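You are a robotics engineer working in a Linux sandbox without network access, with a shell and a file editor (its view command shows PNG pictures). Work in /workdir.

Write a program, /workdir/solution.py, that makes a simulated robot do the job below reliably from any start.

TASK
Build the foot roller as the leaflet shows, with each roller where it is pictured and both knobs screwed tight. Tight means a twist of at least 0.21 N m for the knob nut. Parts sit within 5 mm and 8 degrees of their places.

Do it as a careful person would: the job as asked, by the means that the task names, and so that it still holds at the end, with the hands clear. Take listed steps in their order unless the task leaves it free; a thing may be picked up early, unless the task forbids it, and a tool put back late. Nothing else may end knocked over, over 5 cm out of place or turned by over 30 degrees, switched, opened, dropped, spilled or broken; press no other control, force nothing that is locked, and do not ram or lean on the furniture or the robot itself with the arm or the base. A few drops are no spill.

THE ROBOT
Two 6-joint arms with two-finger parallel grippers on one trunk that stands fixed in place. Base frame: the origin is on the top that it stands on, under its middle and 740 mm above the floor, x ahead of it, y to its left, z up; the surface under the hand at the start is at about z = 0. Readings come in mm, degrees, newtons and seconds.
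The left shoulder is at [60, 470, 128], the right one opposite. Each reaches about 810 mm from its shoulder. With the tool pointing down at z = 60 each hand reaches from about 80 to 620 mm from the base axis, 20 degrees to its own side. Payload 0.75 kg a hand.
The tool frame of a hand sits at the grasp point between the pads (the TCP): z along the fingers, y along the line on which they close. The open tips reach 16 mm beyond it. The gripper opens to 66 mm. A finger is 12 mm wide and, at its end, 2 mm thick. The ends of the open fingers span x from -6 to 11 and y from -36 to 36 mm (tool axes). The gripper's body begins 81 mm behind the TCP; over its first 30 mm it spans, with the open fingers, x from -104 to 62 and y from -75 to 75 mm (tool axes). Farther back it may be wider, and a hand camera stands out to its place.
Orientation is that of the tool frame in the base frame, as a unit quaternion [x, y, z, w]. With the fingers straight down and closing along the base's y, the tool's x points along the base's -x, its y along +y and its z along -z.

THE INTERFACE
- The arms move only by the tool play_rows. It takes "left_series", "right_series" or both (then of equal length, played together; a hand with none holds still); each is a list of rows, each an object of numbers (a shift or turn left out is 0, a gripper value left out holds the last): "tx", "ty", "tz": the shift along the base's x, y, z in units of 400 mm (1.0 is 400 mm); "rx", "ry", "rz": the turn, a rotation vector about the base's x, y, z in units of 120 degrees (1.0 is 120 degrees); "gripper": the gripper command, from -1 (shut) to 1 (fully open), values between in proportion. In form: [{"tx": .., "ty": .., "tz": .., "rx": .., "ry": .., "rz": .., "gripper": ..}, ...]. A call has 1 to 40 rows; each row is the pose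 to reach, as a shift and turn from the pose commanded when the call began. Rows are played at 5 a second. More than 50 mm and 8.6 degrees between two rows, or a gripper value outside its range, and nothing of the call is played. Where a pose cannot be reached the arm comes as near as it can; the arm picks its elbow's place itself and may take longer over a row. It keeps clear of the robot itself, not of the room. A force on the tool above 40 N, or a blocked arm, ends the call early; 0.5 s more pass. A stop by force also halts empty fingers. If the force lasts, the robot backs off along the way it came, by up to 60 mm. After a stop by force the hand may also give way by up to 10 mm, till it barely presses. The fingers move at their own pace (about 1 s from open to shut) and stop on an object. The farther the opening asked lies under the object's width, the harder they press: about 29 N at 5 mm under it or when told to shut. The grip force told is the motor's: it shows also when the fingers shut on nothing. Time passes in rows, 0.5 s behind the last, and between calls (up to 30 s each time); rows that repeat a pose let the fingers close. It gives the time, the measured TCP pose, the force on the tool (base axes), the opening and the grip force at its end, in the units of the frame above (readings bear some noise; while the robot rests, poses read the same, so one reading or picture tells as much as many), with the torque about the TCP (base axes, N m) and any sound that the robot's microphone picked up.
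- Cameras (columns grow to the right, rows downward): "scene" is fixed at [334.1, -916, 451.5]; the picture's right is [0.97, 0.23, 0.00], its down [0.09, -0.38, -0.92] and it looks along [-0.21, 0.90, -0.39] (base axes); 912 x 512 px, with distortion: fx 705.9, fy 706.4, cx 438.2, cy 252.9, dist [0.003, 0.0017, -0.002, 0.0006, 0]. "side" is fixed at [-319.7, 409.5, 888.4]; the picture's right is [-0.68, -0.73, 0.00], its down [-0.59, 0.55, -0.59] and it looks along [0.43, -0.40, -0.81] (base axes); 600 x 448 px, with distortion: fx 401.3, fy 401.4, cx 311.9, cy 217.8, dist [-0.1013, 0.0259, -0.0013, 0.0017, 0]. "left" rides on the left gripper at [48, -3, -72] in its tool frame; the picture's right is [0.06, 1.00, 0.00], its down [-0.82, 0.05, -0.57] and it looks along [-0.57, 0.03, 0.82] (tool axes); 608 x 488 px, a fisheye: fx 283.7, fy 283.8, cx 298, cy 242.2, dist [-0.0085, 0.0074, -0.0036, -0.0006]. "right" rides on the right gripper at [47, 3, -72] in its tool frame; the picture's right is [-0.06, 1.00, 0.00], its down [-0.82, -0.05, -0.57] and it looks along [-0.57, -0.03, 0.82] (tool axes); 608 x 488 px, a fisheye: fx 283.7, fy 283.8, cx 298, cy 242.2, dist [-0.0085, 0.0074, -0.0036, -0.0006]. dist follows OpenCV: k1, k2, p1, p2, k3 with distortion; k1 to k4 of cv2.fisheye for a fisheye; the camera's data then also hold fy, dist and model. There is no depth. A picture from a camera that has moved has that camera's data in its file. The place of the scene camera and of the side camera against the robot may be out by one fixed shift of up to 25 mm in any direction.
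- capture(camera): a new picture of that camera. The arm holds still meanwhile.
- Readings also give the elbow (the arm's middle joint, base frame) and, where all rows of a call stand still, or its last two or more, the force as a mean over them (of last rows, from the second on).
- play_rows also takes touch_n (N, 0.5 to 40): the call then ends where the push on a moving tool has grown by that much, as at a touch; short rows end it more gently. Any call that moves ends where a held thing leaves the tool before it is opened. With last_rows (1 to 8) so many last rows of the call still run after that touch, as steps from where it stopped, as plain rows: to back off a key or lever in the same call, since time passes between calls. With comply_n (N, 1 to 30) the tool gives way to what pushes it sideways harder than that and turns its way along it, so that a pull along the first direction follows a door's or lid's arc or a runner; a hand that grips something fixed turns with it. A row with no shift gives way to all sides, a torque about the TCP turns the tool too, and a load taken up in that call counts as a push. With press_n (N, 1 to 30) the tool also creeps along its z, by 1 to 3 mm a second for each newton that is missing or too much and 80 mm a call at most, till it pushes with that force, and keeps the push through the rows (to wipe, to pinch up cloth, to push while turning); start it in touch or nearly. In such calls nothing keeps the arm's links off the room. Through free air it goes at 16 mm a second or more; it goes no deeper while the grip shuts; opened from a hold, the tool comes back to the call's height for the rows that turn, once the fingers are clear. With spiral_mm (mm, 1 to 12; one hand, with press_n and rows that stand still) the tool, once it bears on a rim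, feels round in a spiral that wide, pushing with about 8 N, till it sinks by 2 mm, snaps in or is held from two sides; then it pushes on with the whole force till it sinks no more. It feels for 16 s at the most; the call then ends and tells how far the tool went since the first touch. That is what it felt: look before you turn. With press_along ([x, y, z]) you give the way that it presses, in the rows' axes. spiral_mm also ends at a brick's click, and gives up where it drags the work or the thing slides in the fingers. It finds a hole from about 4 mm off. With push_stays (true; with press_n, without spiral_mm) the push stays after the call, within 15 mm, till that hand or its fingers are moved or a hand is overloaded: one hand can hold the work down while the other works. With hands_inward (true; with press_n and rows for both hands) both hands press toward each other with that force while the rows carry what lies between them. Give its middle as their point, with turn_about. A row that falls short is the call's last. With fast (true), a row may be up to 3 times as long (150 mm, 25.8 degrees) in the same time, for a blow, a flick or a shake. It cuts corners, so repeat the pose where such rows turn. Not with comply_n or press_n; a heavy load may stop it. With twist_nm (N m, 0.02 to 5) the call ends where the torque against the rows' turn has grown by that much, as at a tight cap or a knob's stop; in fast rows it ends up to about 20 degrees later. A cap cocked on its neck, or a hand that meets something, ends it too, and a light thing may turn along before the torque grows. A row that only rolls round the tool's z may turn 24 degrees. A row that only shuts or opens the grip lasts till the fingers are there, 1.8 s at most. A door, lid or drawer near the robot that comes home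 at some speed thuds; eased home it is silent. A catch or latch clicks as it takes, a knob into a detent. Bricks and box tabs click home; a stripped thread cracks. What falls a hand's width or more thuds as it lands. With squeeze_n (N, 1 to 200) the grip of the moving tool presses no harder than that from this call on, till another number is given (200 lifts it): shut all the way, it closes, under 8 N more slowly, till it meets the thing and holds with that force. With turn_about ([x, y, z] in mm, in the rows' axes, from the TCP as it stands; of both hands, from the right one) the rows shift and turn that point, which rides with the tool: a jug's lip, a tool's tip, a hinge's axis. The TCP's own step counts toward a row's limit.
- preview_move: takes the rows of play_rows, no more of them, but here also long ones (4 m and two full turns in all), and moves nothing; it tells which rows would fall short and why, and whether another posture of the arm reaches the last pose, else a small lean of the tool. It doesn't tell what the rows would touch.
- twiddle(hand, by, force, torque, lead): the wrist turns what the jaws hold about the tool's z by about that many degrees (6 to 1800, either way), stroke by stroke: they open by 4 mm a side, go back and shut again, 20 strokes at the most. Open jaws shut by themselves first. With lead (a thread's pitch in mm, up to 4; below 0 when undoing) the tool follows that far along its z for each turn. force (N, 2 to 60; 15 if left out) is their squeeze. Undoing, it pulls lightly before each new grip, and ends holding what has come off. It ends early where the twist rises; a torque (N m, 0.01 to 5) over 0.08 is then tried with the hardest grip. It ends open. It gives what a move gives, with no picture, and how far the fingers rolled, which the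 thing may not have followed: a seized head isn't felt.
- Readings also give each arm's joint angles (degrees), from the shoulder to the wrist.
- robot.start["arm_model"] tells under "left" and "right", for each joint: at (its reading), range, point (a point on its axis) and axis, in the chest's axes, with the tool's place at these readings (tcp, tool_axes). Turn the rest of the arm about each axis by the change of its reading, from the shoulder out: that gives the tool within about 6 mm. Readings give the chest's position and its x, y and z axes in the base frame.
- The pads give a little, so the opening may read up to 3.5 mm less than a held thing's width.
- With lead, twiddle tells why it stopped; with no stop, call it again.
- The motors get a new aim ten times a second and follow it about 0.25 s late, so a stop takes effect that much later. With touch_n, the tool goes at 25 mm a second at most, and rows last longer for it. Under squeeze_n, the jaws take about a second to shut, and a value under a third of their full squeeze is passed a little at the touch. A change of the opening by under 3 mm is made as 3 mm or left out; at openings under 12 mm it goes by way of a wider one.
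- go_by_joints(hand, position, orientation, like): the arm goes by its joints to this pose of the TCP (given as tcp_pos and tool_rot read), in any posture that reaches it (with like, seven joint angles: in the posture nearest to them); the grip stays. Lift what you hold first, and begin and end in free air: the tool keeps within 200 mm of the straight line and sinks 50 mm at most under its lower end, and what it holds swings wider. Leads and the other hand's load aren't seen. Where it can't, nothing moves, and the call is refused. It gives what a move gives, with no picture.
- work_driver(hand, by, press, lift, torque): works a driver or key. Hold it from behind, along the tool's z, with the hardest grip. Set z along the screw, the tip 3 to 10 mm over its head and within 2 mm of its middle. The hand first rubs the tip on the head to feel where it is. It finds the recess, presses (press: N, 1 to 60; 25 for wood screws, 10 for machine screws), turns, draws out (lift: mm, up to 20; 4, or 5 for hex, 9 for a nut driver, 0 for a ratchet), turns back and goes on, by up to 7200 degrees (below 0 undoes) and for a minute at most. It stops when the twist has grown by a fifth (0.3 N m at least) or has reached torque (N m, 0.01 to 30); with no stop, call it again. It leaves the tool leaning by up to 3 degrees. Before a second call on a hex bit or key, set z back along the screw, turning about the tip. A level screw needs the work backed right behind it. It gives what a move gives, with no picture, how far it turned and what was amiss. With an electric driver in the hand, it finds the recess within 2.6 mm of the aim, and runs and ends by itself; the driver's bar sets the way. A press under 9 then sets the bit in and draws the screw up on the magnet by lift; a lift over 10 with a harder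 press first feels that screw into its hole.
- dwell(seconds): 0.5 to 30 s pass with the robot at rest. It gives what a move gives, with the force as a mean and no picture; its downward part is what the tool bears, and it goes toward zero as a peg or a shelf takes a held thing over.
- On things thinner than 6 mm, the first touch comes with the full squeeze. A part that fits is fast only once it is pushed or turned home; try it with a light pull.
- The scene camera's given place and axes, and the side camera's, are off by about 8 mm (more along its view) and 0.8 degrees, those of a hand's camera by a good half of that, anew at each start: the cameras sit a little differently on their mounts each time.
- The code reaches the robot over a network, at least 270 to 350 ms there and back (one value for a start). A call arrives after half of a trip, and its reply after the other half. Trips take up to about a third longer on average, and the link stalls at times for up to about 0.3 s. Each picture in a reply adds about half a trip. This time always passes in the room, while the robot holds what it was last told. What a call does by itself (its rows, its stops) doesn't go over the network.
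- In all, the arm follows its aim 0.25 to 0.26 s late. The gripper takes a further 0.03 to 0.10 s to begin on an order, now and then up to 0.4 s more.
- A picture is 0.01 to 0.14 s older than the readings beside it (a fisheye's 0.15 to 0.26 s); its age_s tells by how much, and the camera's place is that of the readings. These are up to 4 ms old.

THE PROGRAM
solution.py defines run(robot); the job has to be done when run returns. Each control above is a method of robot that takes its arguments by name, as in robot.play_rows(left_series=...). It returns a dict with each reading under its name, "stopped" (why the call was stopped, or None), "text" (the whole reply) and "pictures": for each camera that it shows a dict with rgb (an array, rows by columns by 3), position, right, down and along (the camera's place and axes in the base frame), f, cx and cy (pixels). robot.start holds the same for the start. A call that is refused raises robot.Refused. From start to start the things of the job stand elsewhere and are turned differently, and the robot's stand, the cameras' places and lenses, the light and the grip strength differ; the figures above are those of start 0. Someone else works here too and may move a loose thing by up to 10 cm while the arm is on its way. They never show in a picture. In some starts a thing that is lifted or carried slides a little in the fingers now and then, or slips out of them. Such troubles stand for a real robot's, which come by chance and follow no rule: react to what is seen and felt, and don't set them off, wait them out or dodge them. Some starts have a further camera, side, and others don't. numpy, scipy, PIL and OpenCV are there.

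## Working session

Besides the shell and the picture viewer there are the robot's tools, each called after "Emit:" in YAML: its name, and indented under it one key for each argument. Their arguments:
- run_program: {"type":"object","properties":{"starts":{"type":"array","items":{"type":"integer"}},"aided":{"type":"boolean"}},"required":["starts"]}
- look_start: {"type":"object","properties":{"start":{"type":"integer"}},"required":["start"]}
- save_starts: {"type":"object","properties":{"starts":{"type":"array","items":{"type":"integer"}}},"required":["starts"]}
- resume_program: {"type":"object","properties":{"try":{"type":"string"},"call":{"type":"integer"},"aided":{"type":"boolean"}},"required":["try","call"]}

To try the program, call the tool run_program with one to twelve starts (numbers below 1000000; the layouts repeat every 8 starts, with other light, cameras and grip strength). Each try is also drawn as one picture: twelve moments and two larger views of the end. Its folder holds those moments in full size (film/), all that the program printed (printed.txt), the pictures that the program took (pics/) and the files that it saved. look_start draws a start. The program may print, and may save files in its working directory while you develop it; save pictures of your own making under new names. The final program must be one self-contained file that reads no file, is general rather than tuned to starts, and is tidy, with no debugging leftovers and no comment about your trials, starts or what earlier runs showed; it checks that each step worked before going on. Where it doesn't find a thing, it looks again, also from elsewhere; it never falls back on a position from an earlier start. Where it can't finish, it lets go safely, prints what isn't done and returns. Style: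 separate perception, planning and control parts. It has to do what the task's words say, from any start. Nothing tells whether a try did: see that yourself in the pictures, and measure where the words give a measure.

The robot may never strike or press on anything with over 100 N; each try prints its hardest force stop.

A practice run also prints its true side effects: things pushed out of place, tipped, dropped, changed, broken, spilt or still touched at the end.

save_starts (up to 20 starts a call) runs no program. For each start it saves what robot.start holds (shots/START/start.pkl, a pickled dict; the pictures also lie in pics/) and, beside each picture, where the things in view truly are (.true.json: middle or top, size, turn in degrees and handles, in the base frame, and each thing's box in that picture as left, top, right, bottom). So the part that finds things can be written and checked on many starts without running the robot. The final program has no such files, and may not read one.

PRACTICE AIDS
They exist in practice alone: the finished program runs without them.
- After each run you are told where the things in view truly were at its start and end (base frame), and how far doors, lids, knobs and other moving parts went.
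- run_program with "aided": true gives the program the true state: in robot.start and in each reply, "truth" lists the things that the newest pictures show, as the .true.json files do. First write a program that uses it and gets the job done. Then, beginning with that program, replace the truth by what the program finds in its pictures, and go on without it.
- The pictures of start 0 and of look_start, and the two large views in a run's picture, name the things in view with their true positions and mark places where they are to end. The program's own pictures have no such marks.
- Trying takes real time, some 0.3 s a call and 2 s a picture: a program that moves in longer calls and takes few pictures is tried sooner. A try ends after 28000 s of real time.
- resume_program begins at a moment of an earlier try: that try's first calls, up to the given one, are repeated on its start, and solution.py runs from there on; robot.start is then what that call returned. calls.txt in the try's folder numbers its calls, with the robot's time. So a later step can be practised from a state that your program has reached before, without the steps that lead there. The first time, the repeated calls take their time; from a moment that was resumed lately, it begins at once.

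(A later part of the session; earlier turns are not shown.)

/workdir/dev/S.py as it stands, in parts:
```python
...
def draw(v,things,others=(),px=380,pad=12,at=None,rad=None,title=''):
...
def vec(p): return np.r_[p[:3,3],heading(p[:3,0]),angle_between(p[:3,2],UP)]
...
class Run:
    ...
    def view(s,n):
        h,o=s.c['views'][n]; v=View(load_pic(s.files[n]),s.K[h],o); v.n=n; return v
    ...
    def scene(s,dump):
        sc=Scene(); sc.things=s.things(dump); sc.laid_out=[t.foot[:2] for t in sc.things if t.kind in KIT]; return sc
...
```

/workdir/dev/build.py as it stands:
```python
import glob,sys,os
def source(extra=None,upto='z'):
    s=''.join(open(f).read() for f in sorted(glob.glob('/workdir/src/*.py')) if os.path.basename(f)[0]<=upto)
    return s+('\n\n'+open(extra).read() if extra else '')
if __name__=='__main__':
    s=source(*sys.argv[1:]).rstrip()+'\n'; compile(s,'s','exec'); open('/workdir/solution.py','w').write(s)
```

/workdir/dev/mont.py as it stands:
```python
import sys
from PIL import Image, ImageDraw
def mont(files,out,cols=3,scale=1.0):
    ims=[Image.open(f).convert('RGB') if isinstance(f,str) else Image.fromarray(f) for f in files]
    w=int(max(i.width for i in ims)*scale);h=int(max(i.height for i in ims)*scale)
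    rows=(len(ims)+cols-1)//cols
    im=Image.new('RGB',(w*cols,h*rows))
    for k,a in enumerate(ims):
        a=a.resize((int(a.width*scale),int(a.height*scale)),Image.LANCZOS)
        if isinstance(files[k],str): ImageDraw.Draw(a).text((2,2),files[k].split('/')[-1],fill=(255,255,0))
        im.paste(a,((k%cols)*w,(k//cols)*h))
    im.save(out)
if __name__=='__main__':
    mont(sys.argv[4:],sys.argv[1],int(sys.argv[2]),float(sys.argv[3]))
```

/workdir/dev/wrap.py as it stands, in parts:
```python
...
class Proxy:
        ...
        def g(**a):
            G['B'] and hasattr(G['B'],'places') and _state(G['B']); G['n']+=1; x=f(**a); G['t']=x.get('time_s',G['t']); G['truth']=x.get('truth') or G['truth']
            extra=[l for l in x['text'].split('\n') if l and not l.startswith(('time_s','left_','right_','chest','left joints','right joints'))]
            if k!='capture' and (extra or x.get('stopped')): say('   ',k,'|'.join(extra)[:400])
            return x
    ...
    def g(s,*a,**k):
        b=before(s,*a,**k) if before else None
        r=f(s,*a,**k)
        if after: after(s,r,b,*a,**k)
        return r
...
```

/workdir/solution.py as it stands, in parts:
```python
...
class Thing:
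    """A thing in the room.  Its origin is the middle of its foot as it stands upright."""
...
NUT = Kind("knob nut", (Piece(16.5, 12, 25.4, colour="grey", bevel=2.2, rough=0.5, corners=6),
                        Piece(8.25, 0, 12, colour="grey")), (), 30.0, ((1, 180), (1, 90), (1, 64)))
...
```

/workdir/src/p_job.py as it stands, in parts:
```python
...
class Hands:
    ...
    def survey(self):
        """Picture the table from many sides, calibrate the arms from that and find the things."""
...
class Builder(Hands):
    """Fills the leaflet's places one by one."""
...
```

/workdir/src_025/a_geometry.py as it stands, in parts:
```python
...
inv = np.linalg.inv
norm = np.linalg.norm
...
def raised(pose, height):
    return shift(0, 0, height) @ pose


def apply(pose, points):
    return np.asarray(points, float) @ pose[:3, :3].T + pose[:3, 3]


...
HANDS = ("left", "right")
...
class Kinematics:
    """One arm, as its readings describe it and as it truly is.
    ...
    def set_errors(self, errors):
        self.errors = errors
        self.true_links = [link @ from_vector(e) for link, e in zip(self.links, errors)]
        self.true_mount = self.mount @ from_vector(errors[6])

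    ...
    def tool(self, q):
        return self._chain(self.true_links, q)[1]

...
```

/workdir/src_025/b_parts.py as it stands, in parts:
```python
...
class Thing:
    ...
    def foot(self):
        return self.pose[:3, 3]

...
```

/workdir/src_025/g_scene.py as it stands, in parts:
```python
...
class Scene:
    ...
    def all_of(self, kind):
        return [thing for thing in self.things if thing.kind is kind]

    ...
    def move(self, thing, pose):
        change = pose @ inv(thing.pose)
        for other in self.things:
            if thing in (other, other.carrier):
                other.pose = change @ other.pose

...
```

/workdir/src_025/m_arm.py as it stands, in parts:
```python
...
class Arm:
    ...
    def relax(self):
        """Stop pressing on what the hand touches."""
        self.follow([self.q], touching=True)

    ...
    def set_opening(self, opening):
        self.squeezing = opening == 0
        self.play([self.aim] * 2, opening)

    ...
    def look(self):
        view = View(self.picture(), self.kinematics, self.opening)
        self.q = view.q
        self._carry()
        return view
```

Emit:
run_program:
  starts: [136,137,138,139,140,141,142,143]
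  aided: false

```text
start 136: the program ran to its end; ended at 2419 s after 993 calls; force stops 0; side effects: none; picture: runs/025_start136/film.png
truly, at the start (base frame, mm): roller frame middle [173.0, -23.0, 82.0], turned -96.0 degrees; axle middle [246.0, 236.0, 73.0], turned -93.0 degrees; axle middle [243.0, 190.0, 73.0], turned -93.0 degrees; axle middle [241.0, 144.0, 73.0], turned -93.0 degrees; ribbed roller middle [10.0, 141.0, 14.0], turned -88.0 degrees; knobbed roller middle [-3.0, -111.0, 14.0], turned -110.0 degrees; knobbed roller middle [82.0, -229.0, 14.0], turned -119.0 degrees; ribbed roller middle [102.0, 240.0, 14.0], turned -54.0 degrees; ribbed roller middle [170.0, 184.0, 14.0], turned -79.0 degrees; knobbed roller middle [92.0, -164.0, 14.0], turned -81.0 degrees; knobbed roller middle [166.0, -262.0, 14.0], turned -77.0 degrees; ribbed roller middle [164.0, 285.0, 14.0], turned -89.0 degrees; long roller middle [43.0, 339.0, 27.0], turned -101.0 degrees; long roller middle [114.0, -348.0, 27.0], turned -71.0 degrees; top cheek middle [232.0, -293.0, 10.0], turned -92.0 degrees; knob nut middle [85.0, 124.0, 13.0], turned -99.0 degrees
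truly, at the end (base frame, mm): roller frame middle [174.0, -21.0, 82.0], turned -97.0 degrees; axle middle [189.0, 29.0, 73.0], turned -111.0 degrees; axle middle [183.0, -23.0, 73.0], turned -95.0 degrees; axle middle [176.0, -74.0, 73.0], turned -97.0 degrees; ribbed roller middle [189.0, 30.0, 88.0], turned -80.0 degrees; knobbed roller middle [189.0, 30.0, 61.0], turned -141.0 degrees; knobbed roller middle [189.0, 30.0, 115.0], turned -127.0 degrees; ribbed roller middle [177.0, -74.0, 61.0], turned -58.0 degrees; ribbed roller middle [175.0, -74.0, 115.0], turned -84.0 degrees; knobbed roller middle [175.0, -74.0, 88.0], turned -89.0 degrees; knobbed roller middle [176.0, -74.0, 34.0], turned -22.0 degrees; ribbed roller middle [189.0, 29.0, 34.0], turned -111.0 degrees; long roller middle [183.0, -22.0, 101.0], turned 45.0 degrees; long roller middle [183.0, -22.0, 47.0], turned -36.0 degrees; top cheek middle [173.0, -21.0, 141.0], turned -97.0 degrees; knob nut middle [180.0, 76.0, 163.0], turned -95.0 degrees
right knob nut: the right knob nut is not seen at its place
right knob nut: no knob nut can be fetched
right knob nut: no knob nut can be fetched
right knob nut: no knob nut can be fetched
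right knob nut: no knob nut can be fetched
right knob nut: no knob nut can be fetched
right knob nut: no knob nut can be fetched
right knob nut: no knob nut can be fetched
Not done: right knob nut

start 137: the program ran to its end; ended at 1755 s after 827 calls; force stops 0; side effects: none; picture: runs/025_start137/film.png
truly, at the start (base frame, mm): roller frame middle [189.0, 16.0, 82.0], turned -87.0 degrees; axle middle [238.0, 339.0, 73.0], turned -98.0 degrees; axle middle [232.0, 294.0, 73.0], turned -98.0 degrees; axle middle [226.0, 248.0, 73.0], turned -98.0 degrees; ribbed roller middle [78.0, 128.0, 14.0], turned -73.0 degrees; knobbed roller middle [-2.0, -149.0, 14.0], turned -118.0 degrees; knobbed roller middle [35.0, -233.0, 14.0], turned -58.0 degrees; ribbed roller middle [-8.0, 230.0, 14.0], turned -88.0 degrees; ribbed roller middle [262.0, 82.0, 14.0], turned -77.0 degrees; knobbed roller middle [94.0, -118.0, 14.0], turned -103.0 degrees; knobbed roller middle [145.0, -241.0, 14.0], turned -78.0 degrees; ribbed roller middle [75.0, 195.0, 14.0], turned -129.0 degrees; long roller middle [140.0, 319.0, 27.0], turned -57.0 degrees; long roller middle [169.0, -348.0, 27.0], turned -63.0 degrees; top cheek middle [273.0, -295.0, 10.0], turned -109.0 degrees; knob nut middle [113.0, -35.0, 13.0], turned -118.0 degrees
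truly, at the end (base frame, mm): roller frame middle [186.0, 15.0, 82.0], turned -88.0 degrees; axle middle [195.0, 15.0, 73.0], turned -131.0 degrees; axle middle [194.0, 67.0, 73.0], turned -120.0 degrees; axle middle [196.0, -37.0, 73.0], turned -86.0 degrees; ribbed roller middle [196.0, -37.0, 61.0], turned -86.0 degrees; knobbed roller middle [194.0, 68.0, 115.0], turned -146.0 degrees; knobbed roller middle [193.0, 68.0, 61.0], turned -75.0 degrees; ribbed roller middle [194.0, 67.0, 88.0], turned -71.0 degrees; ribbed roller middle [197.0, -37.0, 115.0], turned -32.0 degrees; knobbed roller middle [196.0, -37.0, 34.0], turned -102.0 degrees; knobbed roller middle [196.0, -37.0, 88.0], turned -60.0 degrees; ribbed roller middle [193.0, 67.0, 34.0], turned -141.0 degrees; long roller middle [195.0, 15.0, 47.0], turned -76.0 degrees; long roller middle [194.0, 16.0, 101.0], turned -156.0 degrees; top cheek middle [186.0, 15.0, 141.0], turned -88.0 degrees; knob nut middle [183.0, -82.0, 163.0], turned -166.0 degrees
long roller of step 5: the long roller slipped out of the fingers
The foot roller is built and both knobs are tight.

start 138: the program ran to its end; ended at 1582 s after 782 calls; force stops 0; side effects: none; picture: runs/025_start138/film.png
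truly, at the start (base frame, mm): roller frame middle [165.0, -18.0, 82.0], turned 97.0 degrees; axle middle [71.0, -320.0, 73.0], turned 92.0 degrees; axle middle [70.0, -274.0, 73.0], turned 92.0 degrees; axle middle [69.0, -228.0, 73.0], turned 92.0 degrees; ribbed roller middle [256.0, -167.0, 14.0], turned 70.0 degrees; knobbed roller middle [289.0, 87.0, 14.0], turned 93.0 degrees; knobbed roller middle [223.0, 136.0, 14.0], turned 97.0 degrees; ribbed roller middle [270.0, -236.0, 14.0], turned 69.0 degrees; ribbed roller middle [3.0, -165.0, 14.0], turned 82.0 degrees; knobbed roller middle [145.0, 189.0, 14.0], turned 95.0 degrees; knobbed roller middle [171.0, 262.0, 14.0], turned 99.0 degrees; ribbed roller middle [181.0, -266.0, 14.0], turned 110.0 degrees; long roller middle [150.0, -343.0, 27.0], turned 81.0 degrees; long roller middle [176.0, 360.0, 27.0], turned 108.0 degrees; top cheek middle [52.0, 199.0, 10.0], turned 102.0 degrees; knob nut middle [243.0, -98.0, 13.0], turned 113.0 degrees
truly, at the end (base frame, mm): roller frame middle [168.0, -19.0, 82.0], turned 95.0 degrees; axle middle [154.0, 32.0, 73.0], turned 93.0 degrees; axle middle [159.0, -20.0, 73.0], turned 81.0 degrees; axle middle [164.0, -72.0, 73.0], turned 5.0 degrees; ribbed roller middle [155.0, 32.0, 115.0], turned 90.0 degrees; knobbed roller middle [164.0, -72.0, 61.0], turned 83.0 degrees; knobbed roller middle [155.0, 32.0, 88.0], turned 70.0 degrees; ribbed roller middle [164.0, -72.0, 88.0], turned 119.0 degrees; ribbed roller middle [163.0, -72.0, 34.0], turned 76.0 degrees; knobbed roller middle [154.0, 32.0, 34.0], turned 87.0 degrees; knobbed roller middle [164.0, -73.0, 115.0], turned 72.0 degrees; ribbed roller middle [154.0, 32.0, 61.0], turned 132.0 degrees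; long roller middle [159.0, -21.0, 47.0], turned 111.0 degrees; long roller middle [159.0, -20.0, 101.0], turned 82.0 degrees; top cheek middle [168.0, -19.0, 141.0], turned 96.0 degrees; knob nut middle [183.0, -115.0, 164.0], turned 101.0 degrees
The foot roller is built and both knobs are tight.

start 139: the program ran to its end; ended at 1596 s after 763 calls; force stops 0; side effects: none; picture: runs/025_start139/film.png
truly, at the start (base frame, mm): roller frame middle [158.0, 7.0, 82.0], turned -111.0 degrees; axle middle [365.0, 258.0, 73.0], turned -120.0 degrees; axle middle [342.0, 218.0, 73.0], turned -120.0 degrees; axle middle [319.0, 178.0, 73.0], turned -120.0 degrees; ribbed roller middle [58.0, 176.0, 14.0], turned -101.0 degrees; knobbed roller middle [26.0, -177.0, 14.0], turned -77.0 degrees; knobbed roller middle [104.0, -277.0, 14.0], turned -89.0 degrees; ribbed roller middle [84.0, 286.0, 14.0], turned -92.0 degrees; ribbed roller middle [232.0, 171.0, 14.0], turned -84.0 degrees; knobbed roller middle [93.0, -185.0, 14.0], turned -115.0 degrees; knobbed roller middle [166.0, -213.0, 14.0], turned -90.0 degrees; ribbed roller middle [146.0, 269.0, 14.0], turned -122.0 degrees; long roller middle [221.0, 367.0, 27.0], turned -57.0 degrees; long roller middle [71.0, -347.0, 27.0], turned -86.0 degrees; top cheek middle [263.0, -290.0, 10.0], turned -97.0 degrees; knob nut middle [52.0, 96.0, 13.0], turned -72.0 degrees
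truly, at the end (base frame, mm): roller frame middle [159.0, 6.0, 82.0], turned -112.0 degrees; axle middle [148.0, -45.0, 73.0], turned -143.0 degrees; axle middle [167.0, 3.0, 73.0], turned -142.0 degrees; axle middle [187.0, 51.0, 73.0], turned -145.0 degrees; ribbed roller middle [186.0, 51.0, 88.0], turned -122.0 degrees; knobbed roller middle [147.0, -46.0, 88.0], turned -98.0 degrees; knobbed roller middle [148.0, -45.0, 34.0], turned -81.0 degrees; ribbed roller middle [147.0, -45.0, 115.0], turned 141.0 degrees; ribbed roller middle [147.0, -45.0, 61.0], turned -124.0 degrees; knobbed roller middle [186.0, 51.0, 115.0], turned -127.0 degrees; knobbed roller middle [187.0, 51.0, 61.0], turned -70.0 degrees; ribbed roller middle [187.0, 51.0, 34.0], turned 174.0 degrees; long roller middle [167.0, 3.0, 47.0], turned -129.0 degrees; long roller middle [167.0, 3.0, 101.0], turned 43.0 degrees; top cheek middle [159.0, 6.0, 141.0], turned -112.0 degrees; knob nut middle [190.0, 98.0, 164.0], turned -65.0 degrees
knobbed roller of step 4: the knobbed roller slipped out of the fingers
The foot roller is built and both knobs are tight.

start 140: the program ran to its end; ended at 1638 s after 804 calls; force stops 0; side effects: none; picture: runs/025_start140/film.png
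truly, at the start (base frame, mm): roller frame middle [188.0, 21.0, 82.0], turned -86.0 degrees; axle middle [363.0, 259.0, 73.0], turned -126.0 degrees; axle middle [337.0, 222.0, 73.0], turned -126.0 degrees; axle middle [310.0, 184.0, 73.0], turned -126.0 degrees; ribbed roller middle [26.0, 184.0, 14.0], turned -68.0 degrees; knobbed roller middle [87.0, -109.0, 14.0], turned -105.0 degrees; knobbed roller middle [63.0, -186.0, 14.0], turned -123.0 degrees; ribbed roller middle [30.0, 258.0, 14.0], turned -78.0 degrees; ribbed roller middle [295.0, 55.0, 14.0], turned -59.0 degrees; knobbed roller middle [151.0, -177.0, 14.0], turned -102.0 degrees; knobbed roller middle [157.0, -253.0, 14.0], turned -69.0 degrees; ribbed roller middle [214.0, 207.0, 14.0], turned -103.0 degrees; long roller middle [157.0, 360.0, 27.0], turned -119.0 degrees; long roller middle [149.0, -368.0, 27.0], turned -104.0 degrees; top cheek middle [231.0, -260.0, 10.0], turned -94.0 degrees; knob nut middle [73.0, 116.0, 13.0], turned -59.0 degrees
truly, at the end (base frame, mm): roller frame middle [187.0, 22.0, 82.0], turned -87.0 degrees; axle middle [198.0, -29.0, 73.0], turned -131.0 degrees; axle middle [196.0, 23.0, 73.0], turned -130.0 degrees; axle middle [193.0, 75.0, 73.0], turned -134.0 degrees; ribbed roller middle [198.0, -30.0, 115.0], turned -48.0 degrees; knobbed roller middle [193.0, 74.0, 61.0], turned -86.0 degrees; knobbed roller middle [192.0, 74.0, 115.0], turned -135.0 degrees; ribbed roller middle [192.0, 74.0, 88.0], turned -57.0 degrees; ribbed roller middle [193.0, 74.0, 34.0], turned -116.0 degrees; knobbed roller middle [198.0, -30.0, 88.0], turned -86.0 degrees; knobbed roller middle [198.0, -29.0, 34.0], turned -33.0 degrees; ribbed roller middle [198.0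, -29.0, 61.0], turned -112.0 degrees; long roller middle [195.0, 23.0, 47.0], turned -176.0 degrees; long roller middle [195.0, 22.0, 101.0], turned 154.0 degrees; top cheek middle [187.0, 22.0, 141.0], turned -87.0 degrees; knob nut middle [176.0, 119.0, 164.0], turned -99.0 degrees
right axle: the knob nut is not where it was
The foot roller is built and both knobs are tight.

start 141: the program ran to its end; ended at 1694 s after 821 calls; force stops 0; side effects: none; picture: runs/025_start141/film.png
truly, at the start (base frame, mm): roller frame middle [170.0, -9.0, 82.0], turned 100.0 degrees; axle middle [-20.0, -223.0, 73.0], turned 78.0 degrees; axle middle [-11.0, -178.0, 73.0], turned 78.0 degrees; axle middle [-1.0, -133.0, 73.0], turned 78.0 degrees; ribbed roller middle [252.0, -128.0, 14.0], turned 68.0 degrees; knobbed roller middle [235.0, 187.0, 14.0], turned 76.0 degrees; knobbed roller middle [331.0, 193.0, 14.0], turned 122.0 degrees; ribbed roller middle [204.0, -226.0, 14.0], turned 104.0 degrees; ribbed roller middle [69.0, -107.0, 14.0], turned 71.0 degrees; knobbed roller middle [152.0, 159.0, 14.0], turned 90.0 degrees; knobbed roller middle [139.0, 232.0, 14.0], turned 114.0 degrees; ribbed roller middle [81.0, -271.0, 14.0], turned 94.0 degrees; long roller middle [261.0, -329.0, 27.0], turned 60.0 degrees; long roller middle [236.0, 313.0, 27.0], turned 62.0 degrees; top cheek middle [-2.0, 230.0, 10.0], turned 75.0 degrees; knob nut middle [282.0, -63.0, 13.0], turned 129.0 degrees
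truly, at the end (base frame, mm): roller frame middle [170.0, -8.0, 82.0], turned 98.0 degrees; axle middle [155.0, 43.0, 73.0], turned 50.0 degrees; axle middle [162.0, -9.0, 73.0], turned 51.0 degrees; axle middle [169.0, -60.0, 73.0], turned -38.0 degrees; ribbed roller middle [155.0, 43.0, 115.0], turned 60.0 degrees; knobbed roller middle [154.0, 44.0, 34.0], turned 56.0 degrees; knobbed roller middle [169.0, -60.0, 115.0], turned 84.0 degrees; ribbed roller middle [155.0, 44.0, 61.0], turned 131.0 degrees; ribbed roller middle [169.0, -60.0, 88.0], turned 109.0 degrees; knobbed roller middle [169.0, -60.0, 61.0], turned 82.0 degrees; knobbed roller middle [155.0, 43.0, 88.0], turned 105.0 degrees; ribbed roller middle [169.0, -60.0, 34.0], turned 86.0 degrees; long roller middle [161.0, -8.0, 47.0], turned 143.0 degrees; long roller middle [161.0, -9.0, 101.0], turned 25.0 degrees; top cheek middle [170.0, -7.0, 141.0], turned 98.0 degrees; knob nut middle [190.0, -103.0, 164.0], turned 159.0 degrees
The foot roller is built and both knobs are tight.

start 142: the program ran to its end; ended at 1549 s after 778 calls; force stops 0; side effects: none; picture: runs/025_start142/film.png
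truly, at the start (base frame, mm): roller frame middle [183.0, 72.0, 82.0], turned -91.0 degrees; axle middle [267.0, 389.0, 73.0], turned -91.0 degrees; axle middle [266.0, 343.0, 73.0], turned -91.0 degrees; axle middle [266.0, 297.0, 73.0], turned -91.0 degrees; ribbed roller middle [-22.0, 168.0, 14.0], turned -113.0 degrees; knobbed roller middle [100.0, 23.0, 14.0], turned -58.0 degrees; knobbed roller middle [91.0, -107.0, 14.0], turned -122.0 degrees; ribbed roller middle [76.0, 345.0, 14.0], turned -110.0 degrees; ribbed roller middle [163.0, 231.0, 14.0], turned -107.0 degrees; knobbed roller middle [175.0, -93.0, 14.0], turned -83.0 degrees; knobbed roller middle [166.0, -174.0, 14.0], turned -103.0 degrees; ribbed roller middle [185.0, 296.0, 14.0], turned -68.0 degrees; long roller middle [234.0, 458.0, 27.0], turned -113.0 degrees; long roller middle [58.0, -243.0, 27.0], turned -70.0 degrees; top cheek middle [262.0, -185.0, 10.0], turned -86.0 degrees; knob nut middle [58.0, 155.0, 13.0], turned -108.0 degrees
truly, at the end (base frame, mm): roller frame middle [182.0, 74.0, 82.0], turned -92.0 degrees; axle middle [191.0, 74.0, 73.0], turned -134.0 degrees; axle middle [193.0, 126.0, 73.0], turned -122.0 degrees; axle middle [189.0, 22.0, 73.0], turned -91.0 degrees; ribbed roller middle [192.0, 125.0, 88.0], turned -100.0 degrees; knobbed roller middle [189.0, 21.0, 34.0], turned 31.0 degrees; knobbed roller middle [193.0, 125.0, 61.0], turned -92.0 degrees; ribbed roller middle [189.0, 22.0, 115.0], turned 9.0 degrees; ribbed roller middle [193.0, 125.0, 34.0], turned 176.0 degrees; knobbed roller middle [188.0, 22.0, 88.0], turned -73.0 degrees; knobbed roller middle [193.0, 126.0, 115.0], turned -120.0 degrees; ribbed roller middle [189.0, 22.0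, 61.0], turned -84.0 degrees; long roller middle [191.0, 73.0, 47.0], turned 169.0 degrees; long roller middle [191.0, 73.0, 101.0], turned -86.0 degrees; top cheek middle [182.0, 74.0, 141.0], turned -92.0 degrees; knob nut middle [179.0, 171.0, 164.0], turned -102.0 degrees
top cheek: the top cheek is not where it was
The foot roller is built and both knobs are tight.

start 143: the program ran to its end; ended at 2418 s after 1049 calls; force stops 0; side effects: none; picture: runs/025_start143/film.png
truly, at the start (base frame, mm): roller frame middle [194.0, 5.0, 82.0], turned -92.0 degrees; axle middle [286.0, 194.0, 73.0], turned -89.0 degrees; axle middle [287.0, 148.0, 73.0], turned -89.0 degrees; axle middle [288.0, 102.0, 73.0], turned -89.0 degrees; ribbed roller middle [34.0, 199.0, 14.0], turned -93.0 degrees; knobbed roller middle [50.0, -114.0, 14.0], turned -53.0 degrees; knobbed roller middle [51.0, -253.0, 14.0], turned -112.0 degrees; ribbed roller middle [64.0, 278.0, 14.0], turned -74.0 degrees; ribbed roller middle [112.0, 155.0, 14.0], turned -79.0 degrees; knobbed roller middle [289.0, -62.0, 14.0], turned -72.0 degrees; knobbed roller middle [158.0, -214.0, 14.0], turned -70.0 degrees; ribbed roller middle [177.0, 229.0, 14.0], turned -107.0 degrees; long roller middle [250.0, 354.0, 27.0], turned -93.0 degrees; long roller middle [70.0, -322.0, 27.0], turned -64.0 degrees; top cheek middle [248.0, -280.0, 10.0], turned -94.0 degrees; knob nut middle [27.0, 93.0, 13.0], turned -84.0 degrees
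truly, at the end (base frame, mm): roller frame middle [191.0, 4.0, 82.0], turned -93.0 degrees; axle middle [202.0, 56.0, 73.0], turned -98.0 degrees; axle middle [200.0, 4.0, 73.0], turned -91.0 degrees; axle middle [197.0, -48.0, 73.0], turned -92.0 degrees; ribbed roller middle [202.0, 55.0, 88.0], turned -94.0 degrees; knobbed roller middle [202.0, 56.0, 61.0], turned -40.0 degrees; knobbed roller middle [202.0, 55.0, 115.0], turned -159.0 degrees; ribbed roller middle [198.0, -49.0, 115.0], turned 178.0 degrees; ribbed roller middle [197.0, -48.0, 61.0], turned -78.0 degrees; knobbed roller middle [197.0, -48.0, 34.0], turned -73.0 degrees; knobbed roller middle [197.0, -49.0, 88.0], turned -62.0 degrees; ribbed roller middle [202.0, 56.0, 34.0], turned -141.0 degrees; long roller middle [199.0, 5.0, 47.0], turned -138.0 degrees; long roller middle [200.0, 4.0, 101.0], turned 83.0 degrees; top cheek middle [191.0, 4.0, 141.0], turned -93.0 degrees; knob nut middle [189.0, 102.0, 164.0], turned -103.0 degrees
top cheek: the frame was not seen clearly
top cheek: the frame was not seen clearly
top cheek: the frame was not seen clearly
top cheek: the place of the top cheek cannot be reached with this grip
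top cheek: no top cheek can be fetched
The foot roller is built and both knobs are tight.
```

```bash
cd /workdir; cp dev/solution_021.py solution.py; awk '/FILL right knob/,/SEARCH/' runs/025_start136/out.txt | grep -v "settle" | cut -c1-130 | sed -n 7,32p; cd dev; python3 - <<'E'
from S import *
R=Run('025_start136'); ims=[]
F=[f for f in R.fits if f['tag']=='track_seated' and f['kind']=='knob nut' and not f['ok']][:3]
for f in F:
    sc=R.scene(f['scene']); t=Thing(NUT,f['before']); ims.append(draw(R.view(f['views'][0][0]),[t],sc.things,px=300,pad=45,title=str(f['n'])))
ims.append(cv2.resize(cv2.imread(sorted(glob.glob(R.d+'/film/*'))[-1])[60:360,180:580,::-1],(400,300))[:,50:350].copy())
mont(ims,'/tmp/m.png',4)
E
```

```text
#601 1272s    track_held knob nut ok 0.70/77 [ 158.9 -137.4  182.3 -112.2    0.4] d [ 0.1  0.0 -0.0] 
#601 1272s    track frame ok 0.65/96 [172.6 -21.0   0.6 -98.0   0.0] d [-0.7 -0.1  0.0] 
#601 1272s  line_up 345.0 (0, 0)
#606 1279s    track_held knob nut ok 0.55/77 [ 152.6 -115.8  170.5 -113.5    0.3] d [-0.0  0.0  0.0] 
#607 1283s    move miss [-0.1 -0.7  1.6 -0.1  0.2 -0.1] F [ 0.0 -6.8  0.9] foot [ 152.9 -116.7  158.7] 
#608 1283s    track_held knob nut ok 0.55/77 [ 152.6 -116.7  158.6 -113.1    0.2] d [-0.0  0.1  0.1] 
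#613 1291s    track_seated knob nut FAIL 0.13/90 [ 153.1 -115.9  157.6  -98.0    0.0] d [-0.3 -0.7 -4.9] 
#613 1291s    track frame ok 0.64/124 [172.2 -20.9   0.6 -97.6   0.0] d [-0.4  0.1  0.0] 
#615 1295s    track_seated knob nut FAIL 0.13/54 [ 153.4 -116.0  157.6  -97.6    0.0] d [-1.1 -0.4  0.0] 
#615 1295s    track frame ok 0.62/462 [171.7 -21.3   0.6 -97.6   0.0] d [-0.5 -0.4  0.0] 
#615 1295s TROUBLE the right knob nut is not seen at its place
#615 1295s  SEARCH [112.0 -14.8 232.0]
```

View /tmp/m.png

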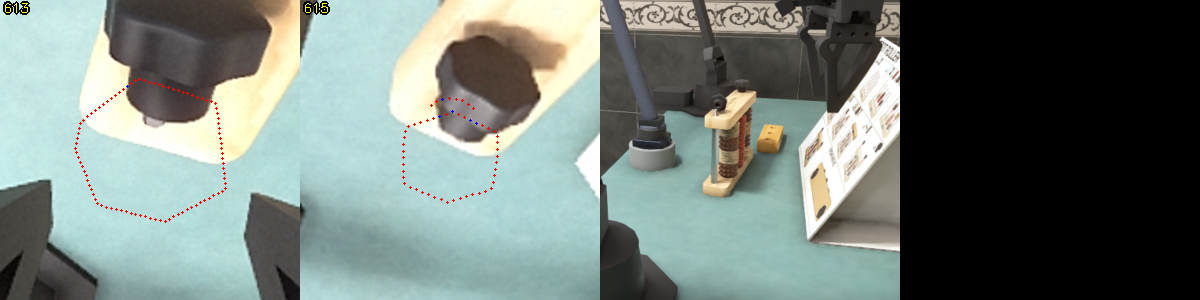

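```bash
cd /workdir/dev; python3 - <<'E'
from S import *
np.set_printoptions(precision=1)
R=Run('025_start136')
for n,h,q0,a0,aims,q,F,load,op,t in R.c['moves']:
    if 603<=n<=613: p=R.K[h].tool(q); print(n,h,vec(p),'F',F,load,op,len(aims),'q',q)
ims=[]
for n in (601,606,608):
    sc=R.scene(R.c['states'][n]['things']); t=max(sc.all_of(NUT),key=lambda t:t.foot[2]); ims.append(draw(R.view(n),[t,sc.frame],sc.things,px=380,at=t.foot,rad=110,title=str(n)))
ims.append(cv2.resize(cv2.imread(sorted(glob.glob(R.d+'/film/*'))[-1])[125:205,310:390,::-1],(380,380),interpolation=cv2.INTER_CUBIC))
mont(ims,'/tmp/m.png',4)
rows=[]
for d in sorted(glob.glob('/workdir/runs/018*')+glob.glob('/workdir/runs/020*')+glob.glob('/workdir/runs/025*')):
    c=pickle.load(open(d+'/cal.pkl','rb')); M=c['moves']; K={}
    for h in HANDS: k=K[h]=Kinematics(h,c['sh'][h]); k.mount=c['mount'][h]; k.set_errors(c['err'][h])
    for i in range(2,len(M)-3):
        if M[i][7]=='knob nut' and M[i+1][7] is None and K[M[i][1]].tool(M[i][5])[2,3]>150 and M[i][8]>20:
            k=K[M[i][1]]; P=[k.tool(M[j][5]) for j in range(i-1,i+3)]; T=c['states'][M[i][0]-1]['things']
            fr=[p for a,p,_ in T if a=='frame'][0]; nut=[p for a,p,cc in T if a=='knob nut' and cc=='gripper'][0]; l=apply(inv(fr),nut[:3,3])
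            rows.append((d[-12:],np.r_[norm(l[:2]-(np.sign(l[0])*96.7,-6.1)),l[2],norm(M[i-1][6][:2]),M[i-1][6][2],norm(M[i][6][:2]),norm(M[i+1][6][:2]),norm((P[2]-P[0])[:2,3]),(P[2]-P[0])[2,3],180-vec(P[0])[4]]))
A=np.array([r for _,r in rows]); print(len(A),'off z Fxy Fz Fxy_relaxed Fxy_open dxy dz lean'); print(np.percentile(A,[0,25,50,75,90,100],axis=0)); print([r for d,r in rows if '136' in d])
E
```

```text
603 left [ 152.6 -116.5  194.3   96.9  155.7] F [ 0.4 -3.2 -0.5] knob nut 29.9 3 q [-80.   33.   51.9  -1.9  71.8   3.1]
604 left [ 152.5 -116.4  194.5   96.7  155.6] F [ 0.4 -3.4  0. ] knob nut 29.9 2 q [-80.   32.9  52.1  -1.8  71.7   3.2]
605 left [ 152.4 -116.   191.2   96.6  155.9] F [ 1.4 -5.9  1.2] knob nut 29.9 2 q [-80.   33.   52.4  -1.8  71.6   3.3]
607 left [ 152.8 -116.7  179.3   97.2  155.8] F [ 0.  -6.8  0.9] knob nut 29.9 9 q [-79.9  32.9  54.9  -2.1  69.    3.1]
609 left [ 152.8 -116.7  179.5   97.2  155.6] F [-0.1 -4.1 -1.5] knob nut 29.9 2 q [-79.9  32.7  55.2  -2.1  68.7   3.1]
610 left [ 153.1 -116.3  179.7   97.2  155.8] F [-0.9  3.6 -2. ] None 40.0 2 q [-79.9  32.8  55.   -2.1  69.1   3.1]
611 left [ 152.9 -116.6  200.8   97.2  156.1] F [-0.8  4.7 -1.2] None 40.0 7 q [-79.9  33.7  49.3  -2.   74.1   2.9]
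612 left [ 152.9 -116.7  203.8   97.1  156.1] F [-1.1  5.9 -2.4] None 40.0 4 q [-79.9  33.8  48.5  -2.   74.8   3. ]Traceback (most recent call last):
  File "<stdin>", line 18, in <module>
IndexError: list index out of range
```

View /tmp/m.png

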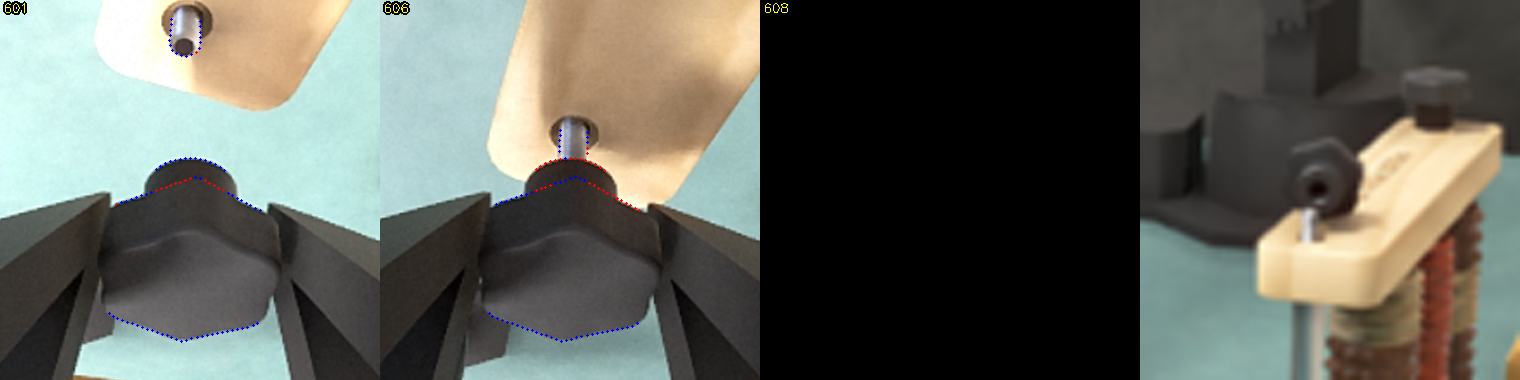

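```bash
cd /workdir/dev; cat > evalnut.py <<'E'
from S import *
np.set_printoptions(precision=1)
rows=[]
for d in sorted(sum((glob.glob(f'/workdir/runs/{p}*') for p in sys.argv[1:]),[])):
    R=Run(d); M=R.c['moves']
    for f in R.fits:
        if f['tag']=='track_held' and f['kind']=='knob nut' and 150<f['pose'][2,3]<163:
            fr=[p for a,p,_ in f['scene'] if a=='frame'][0]; l=apply(inv(fr),f['pose'][:3,3]); off=l[:2]-(np.sign(l[0])*96.7,-6.1)
            if norm(off)>8: continue
            i=max(j for j,m in enumerate(M) if m[0]<f['n']); k=R.K[M[i][1]]; P=[k.tool(M[j][5]) for j in range(i,i+4)]
            s=next(g for g in R.fits if g['n']>f['n'] and g['tag']=='track_seated')
            lean=np.degrees(np.arcsin(P[0][2,0]))
            rows.append((d[-12:],f['n'],np.r_[norm(off),l[2],M[i][6][2],M[i][8],norm((P[2]-P[0])[:2,3]),(P[2]-P[0])[2,3],lean,f['support']*10,s['support']*10,s['pose'][2,3]-fr[2,3],apply(inv(P[0]),f['pose'][:3,3]+(0,0,21))]))
A=np.array([r[2] for r in rows]); print(len(A),'off z Fz opening dxy dz lean heldfit seatfit seatz grip'); print(np.percentile(A,[0,10,50,90,100],axis=0))
for r in rows:
    if '136' in r[0] or abs(r[2][6])>20 or r[2][1]>159.3: print(*r)
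E
python3 evalnut.py 018 020 025 | head -30; python3 - <<'E'
from S import *
R=Run('025_start136'); ims=[]
for n in (606,608):
    f=[f for f in R.fits if f['n']==n and f['tag']=='track_held'][0]; sc=R.scene(f['scene']); t=Thing(NUT,f['pose']); ims.append(draw(R.view(n),[t,sc.frame],[x for x in sc.things if x.kind is not NUT]+[t],px=420,at=t.foot,rad=62,title=str(n)))
ims.append(cv2.resize(R.view(613).rgb,(523,420)))
mont(ims,'/tmp/m.png',3)
E
```

```text
62 off z Fz opening dxy dz lean heldfit seatfit seatz grip
[[  0.1 155.9  -0.5  28.8   0.   -2.3 -44.7   3.    1.3 154.6  -3.7  -0.2  -4.1]
 [  0.2 156.2   0.9  29.4   0.1  -1.6 -16.1   5.5   6.1 155.2  -0.8   0.   -2.6]
 [  0.7 157.1   8.1  30.2   0.3  -0.6  -7.4   7.    7.6 156.    0.3   0.5  -1.3]
 [  1.4 157.8  12.5  30.4   0.8  -0.    0.4   7.9   8.3 157.    1.2   0.9   0.6]
 [  2.1 158.6  14.1  30.5   1.4   0.4  10.2   8.3   8.7 157.4   1.8   1.2   2.2]]
020_start120 645 [  0.3 157.1   9.4  29.6   0.7  -2.2 -25.    5.    6.7 157.2  -1.1   0.7  -1.3]
020_start123 730 [  1.5 158.3   1.7  30.4   1.4  -0.6 -44.7   4.3   6.7 156.7  -3.7   1.    0.2]
025_start136 468 [  0.5 157.4   6.8  29.4   0.3  -0.   -7.8   7.2   7.3 156.8  -0.7   0.8  -2.5]
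025_start136 608 [  0.9 158.    0.9  29.9   0.5   0.4 -24.2   5.5   1.3 157.   -0.1  -0.2  -0.3]
025_start140 680 [  0.2 157.1   1.2  30.1   0.1  -1.1 -24.7   5.6   7.  155.6  -1.1   0.5   0.5]
```

View /tmp/m.png

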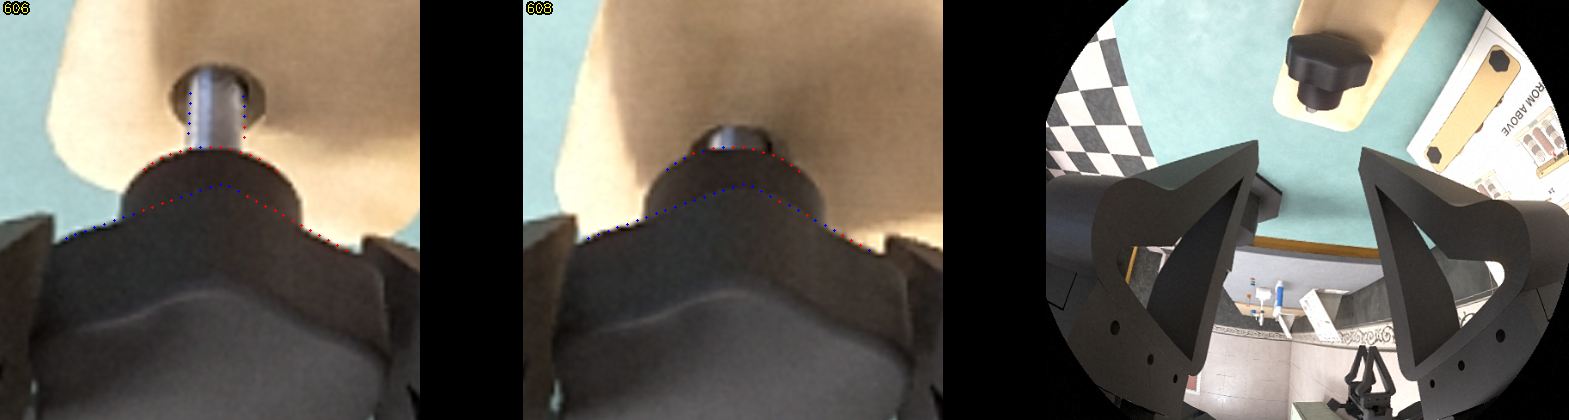

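```bash
cd /workdir/dev; awk '/FILL top cheek/,/FILL left knob/' ../runs/025_start143/out.txt | grep "frame\|TROUBLE\|PUT_DOWN\|close_on\|LOSE\|STOCK" | cut -c1-112 | sed -n '4,17p;38,60p'; sed -n 606,609p ../runs/025_start136/calls.txt; cat > x_rel.py <<'E'
def _b(s):
    s.survey(); a=s.arm; a.relax(); a.look(); a.set_opening(40); a.look(); a.robot.dwell(seconds=2); a.look()
    for k in range(3): a.move(raised(a.pose,7),8,lead=1); a.look()
    raise SystemExit
Builder.build=_b
E
python3 resume.py 025_start136 608 x_rel.py
```

```text
#420 898s    track frame ok 0.64/484 [200.8   5.2   2.1 -91.8   0.0] d [0.0 0.4 0.0] 
#420 898s  close_on top cheek right [ 256.3 -279.4   22.7  -93.3  170.0] cost 3.2
#432 927s    track frame ok 0.65/318 [200.7   5.0   2.1 -91.7   0.0] d [-0.1 -0.2  0.0] 
#444 956s    track frame ok 0.72/205 [200.2   5.0   2.1 -91.6   0.0] d [-0.5 -0.2  0.0] 
#455 985s    track frame ok 0.68/152 [200.0   4.7   2.1 -92.0   0.0] d [-0.6 -0.4  0.0] 
#466 1012s    track frame ok 0.67/113 [200.3   4.8   2.1 -92.0   0.0] d [-0.1 -0.2  0.0] 
#477 1040s    track frame ok 0.66/56 [200.3   4.9   2.1 -92.0   0.0] d [-0.1 -0.0  0.0] 
#489 1068s    track frame FAIL 0.00/0 [200.4   4.9   2.1 -91.9   0.0] d [0.0 0.0 0.0] 
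#489 1068s    relocate frame FAIL 0.00/0 [200.4   4.9   2.1 -91.9   0.0] d [0.0 0.0 0.0] 
#491 1076s    track frame FAIL 0.00/0 [200.4   4.9   2.1 -91.9   0.0] d [0.0 0.0 0.0] 
#491 1076s    relocate frame FAIL 0.00/0 [200.4   4.9   2.1 -91.9   0.0] d [ 0.0 -0.0  0.0] 
#493 1083s    track frame FAIL 0.00/0 [200.4   4.9   2.1 -91.9   0.0] d [0.0 0.0 0.0] 
#493 1083s    relocate frame FAIL 0.00/0 [200.4   4.9   2.1 -91.9   0.0] d [ 0.0 -0.0  0.0] 
#493 1083s TROUBLE the frame was not seen clearly
#603 1399s    relocate frame FAIL 0.00/0 [200.5   4.8   2.1 -91.9   0.0] d [-0.0 -0.0  0.0] 
#605 1410s    track frame FAIL 0.00/0 [200.5   4.8   2.1 -91.9   0.0] d [0.0 0.0 0.0] 
#605 1410s    relocate frame FAIL 0.00/0 [200.5   4.8   2.1 -91.9   0.0] d [-0.0 -0.0  0.0] 
#605 1410s TROUBLE the frame was not seen clearly
#619 1459s    track frame FAIL 0.00/0 [200.5   4.8   2.1 -91.9   0.0] d [0.0 0.0 0.0] 
#619 1459s    relocate frame ok 0.52/118 [  57.9   76.4    2.1 -179.7    0.0] d [-142.5   71.5    0.0] 
#619 1459s TROUBLE the place of the top cheek cannot be reached with this grip
#630 1499s    relocate frame ok 0.65/1752 [201.0   4.6   2.1 -91.8   0.0] d [143.1 -71.8   0.0] 
#631 1534s  PUT_DOWN
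#641 1564s    track frame ok 0.68/544 [200.5   4.5   2.1 -91.9   0.0] d [-0.5 -0.0  0.0] 
#644 1577s    track frame ok 0.69/457 [200.9   4.4   2.1 -91.8   0.0] d [ 0.4 -0.1  0.0] 
#646 1580s    track frame ok 0.69/520 [200.8   4.6   2.1 -91.8   0.0] d [-0.1  0.2  0.0] 
#646 1580s TROUBLE no top cheek can be fetched
#658 1611s   STOCK [('top cheek', array([ 105.3, -201.9,    1.3,  -83.6,    0.0]), '')] missing []
#658 1611s   LOSE top cheek [ 100.9 -205.7  114.7    0.5   90.0]
#660 1618s    track frame ok 0.69/545 [200.5   4.6   2.1 -91.9   0.0] d [-0.4  0.0  0.0] 
#663 1631s    track frame ok 0.70/459 [201.0   4.6   2.1 -91.8   0.0] d [ 0.6 -0.1  0.0] 
#665 1635s    track frame ok 0.70/516 [200.7   4.8   2.1 -91.8   0.0] d [-0.4  0.2  0.0] 
#669 1649s    track frame ok 0.64/490 [200.9   5.0   2.1 -91.9   0.0] d [0.3 0.2 0.0] 
#669 1649s  close_on top cheek right [ 105.3 -201.9   21.3  -83.6  170.0] cost 3.0
#682 1676s    track frame ok 0.70/244 [200.5   4.6   2.1 -91.6   0.0] d [-0.4 -0.3  0.0] 
#693 1702s    track frame ok 0.73/194 [200.3   5.5   2.1 -91.6   0.0] d [-0.5  0.7  0.0] 
#707 1732s    track frame ok 0.71/141 [200.3   7.5   2.1 -91.9   0.0] d [-0.4  2.4  0.0] 
606 1279.2 s capture
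607 1282.8 s play_rows
608 1283.1 s capture
609 1285.4 s play_rows
```

Emit:
resume_program:
  try: "025_start136"
  call: 608
  aided: true

```text
start 136: the program ran to its end; ended at 1298 s after 13 calls; force stops 0; side effects: none; picture: runs/026_start136/film.png
truly, at the start (base frame, mm): roller frame middle [173.0, -23.0, 82.0], turned -96.0 degrees; axle middle [246.0, 236.0, 73.0], turned -93.0 degrees; axle middle [243.0, 190.0, 73.0], turned -93.0 degrees; axle middle [241.0, 144.0, 73.0], turned -93.0 degrees; ribbed roller middle [10.0, 141.0, 14.0], turned -88.0 degrees; knobbed roller middle [-3.0, -111.0, 14.0], turned -110.0 degrees; knobbed roller middle [82.0, -229.0, 14.0], turned -119.0 degrees; ribbed roller middle [102.0, 240.0, 14.0], turned -54.0 degrees; ribbed roller middle [170.0, 184.0, 14.0], turned -79.0 degrees; knobbed roller middle [92.0, -164.0, 14.0], turned -81.0 degrees; knobbed roller middle [166.0, -262.0, 14.0], turned -77.0 degrees; ribbed roller middle [164.0, 285.0, 14.0], turned -89.0 degrees; long roller middle [43.0, 339.0, 27.0], turned -101.0 degrees; long roller middle [114.0, -348.0, 27.0], turned -71.0 degrees; top cheek middle [232.0, -293.0, 10.0], turned -92.0 degrees; knob nut middle [85.0, 124.0, 13.0], turned -99.0 degrees
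truly, at the end (base frame, mm): roller frame middle [174.0, -21.0, 82.0], turned -97.0 degrees; axle middle [189.0, 29.0, 73.0], turned -111.0 degrees; axle middle [183.0, -23.0, 73.0], turned -95.0 degrees; axle middle [176.0, -74.0, 73.0], turned -97.0 degrees; ribbed roller middle [189.0, 30.0, 88.0], turned -80.0 degrees; knobbed roller middle [189.0, 30.0, 61.0], turned -141.0 degrees; knobbed roller middle [189.0, 30.0, 115.0], turned -127.0 degrees; ribbed roller middle [177.0, -74.0, 61.0], turned -58.0 degrees; ribbed roller middle [175.0, -74.0, 115.0], turned -84.0 degrees; knobbed roller middle [175.0, -74.0, 88.0], turned -89.0 degrees; knobbed roller middle [176.0, -74.0, 34.0], turned -22.0 degrees; ribbed roller middle [189.0, 29.0, 34.0], turned -111.0 degrees; long roller middle [183.0, -22.0, 101.0], turned 45.0 degrees; long roller middle [183.0, -22.0, 47.0], turned -36.0 degrees; top cheek middle [173.0, -21.0, 141.0], turned -97.0 degrees; knob nut middle [180.0, 76.0, 163.0], turned -95.0 degrees
```

```bash
cd /workdir; cp dev/solution_021.py solution.py; python3 dev/mont.py /tmp/m.png 6 0.45 $(ls runs/026*/pics/*left.png | tail -6)
```

```text
(no output)
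```

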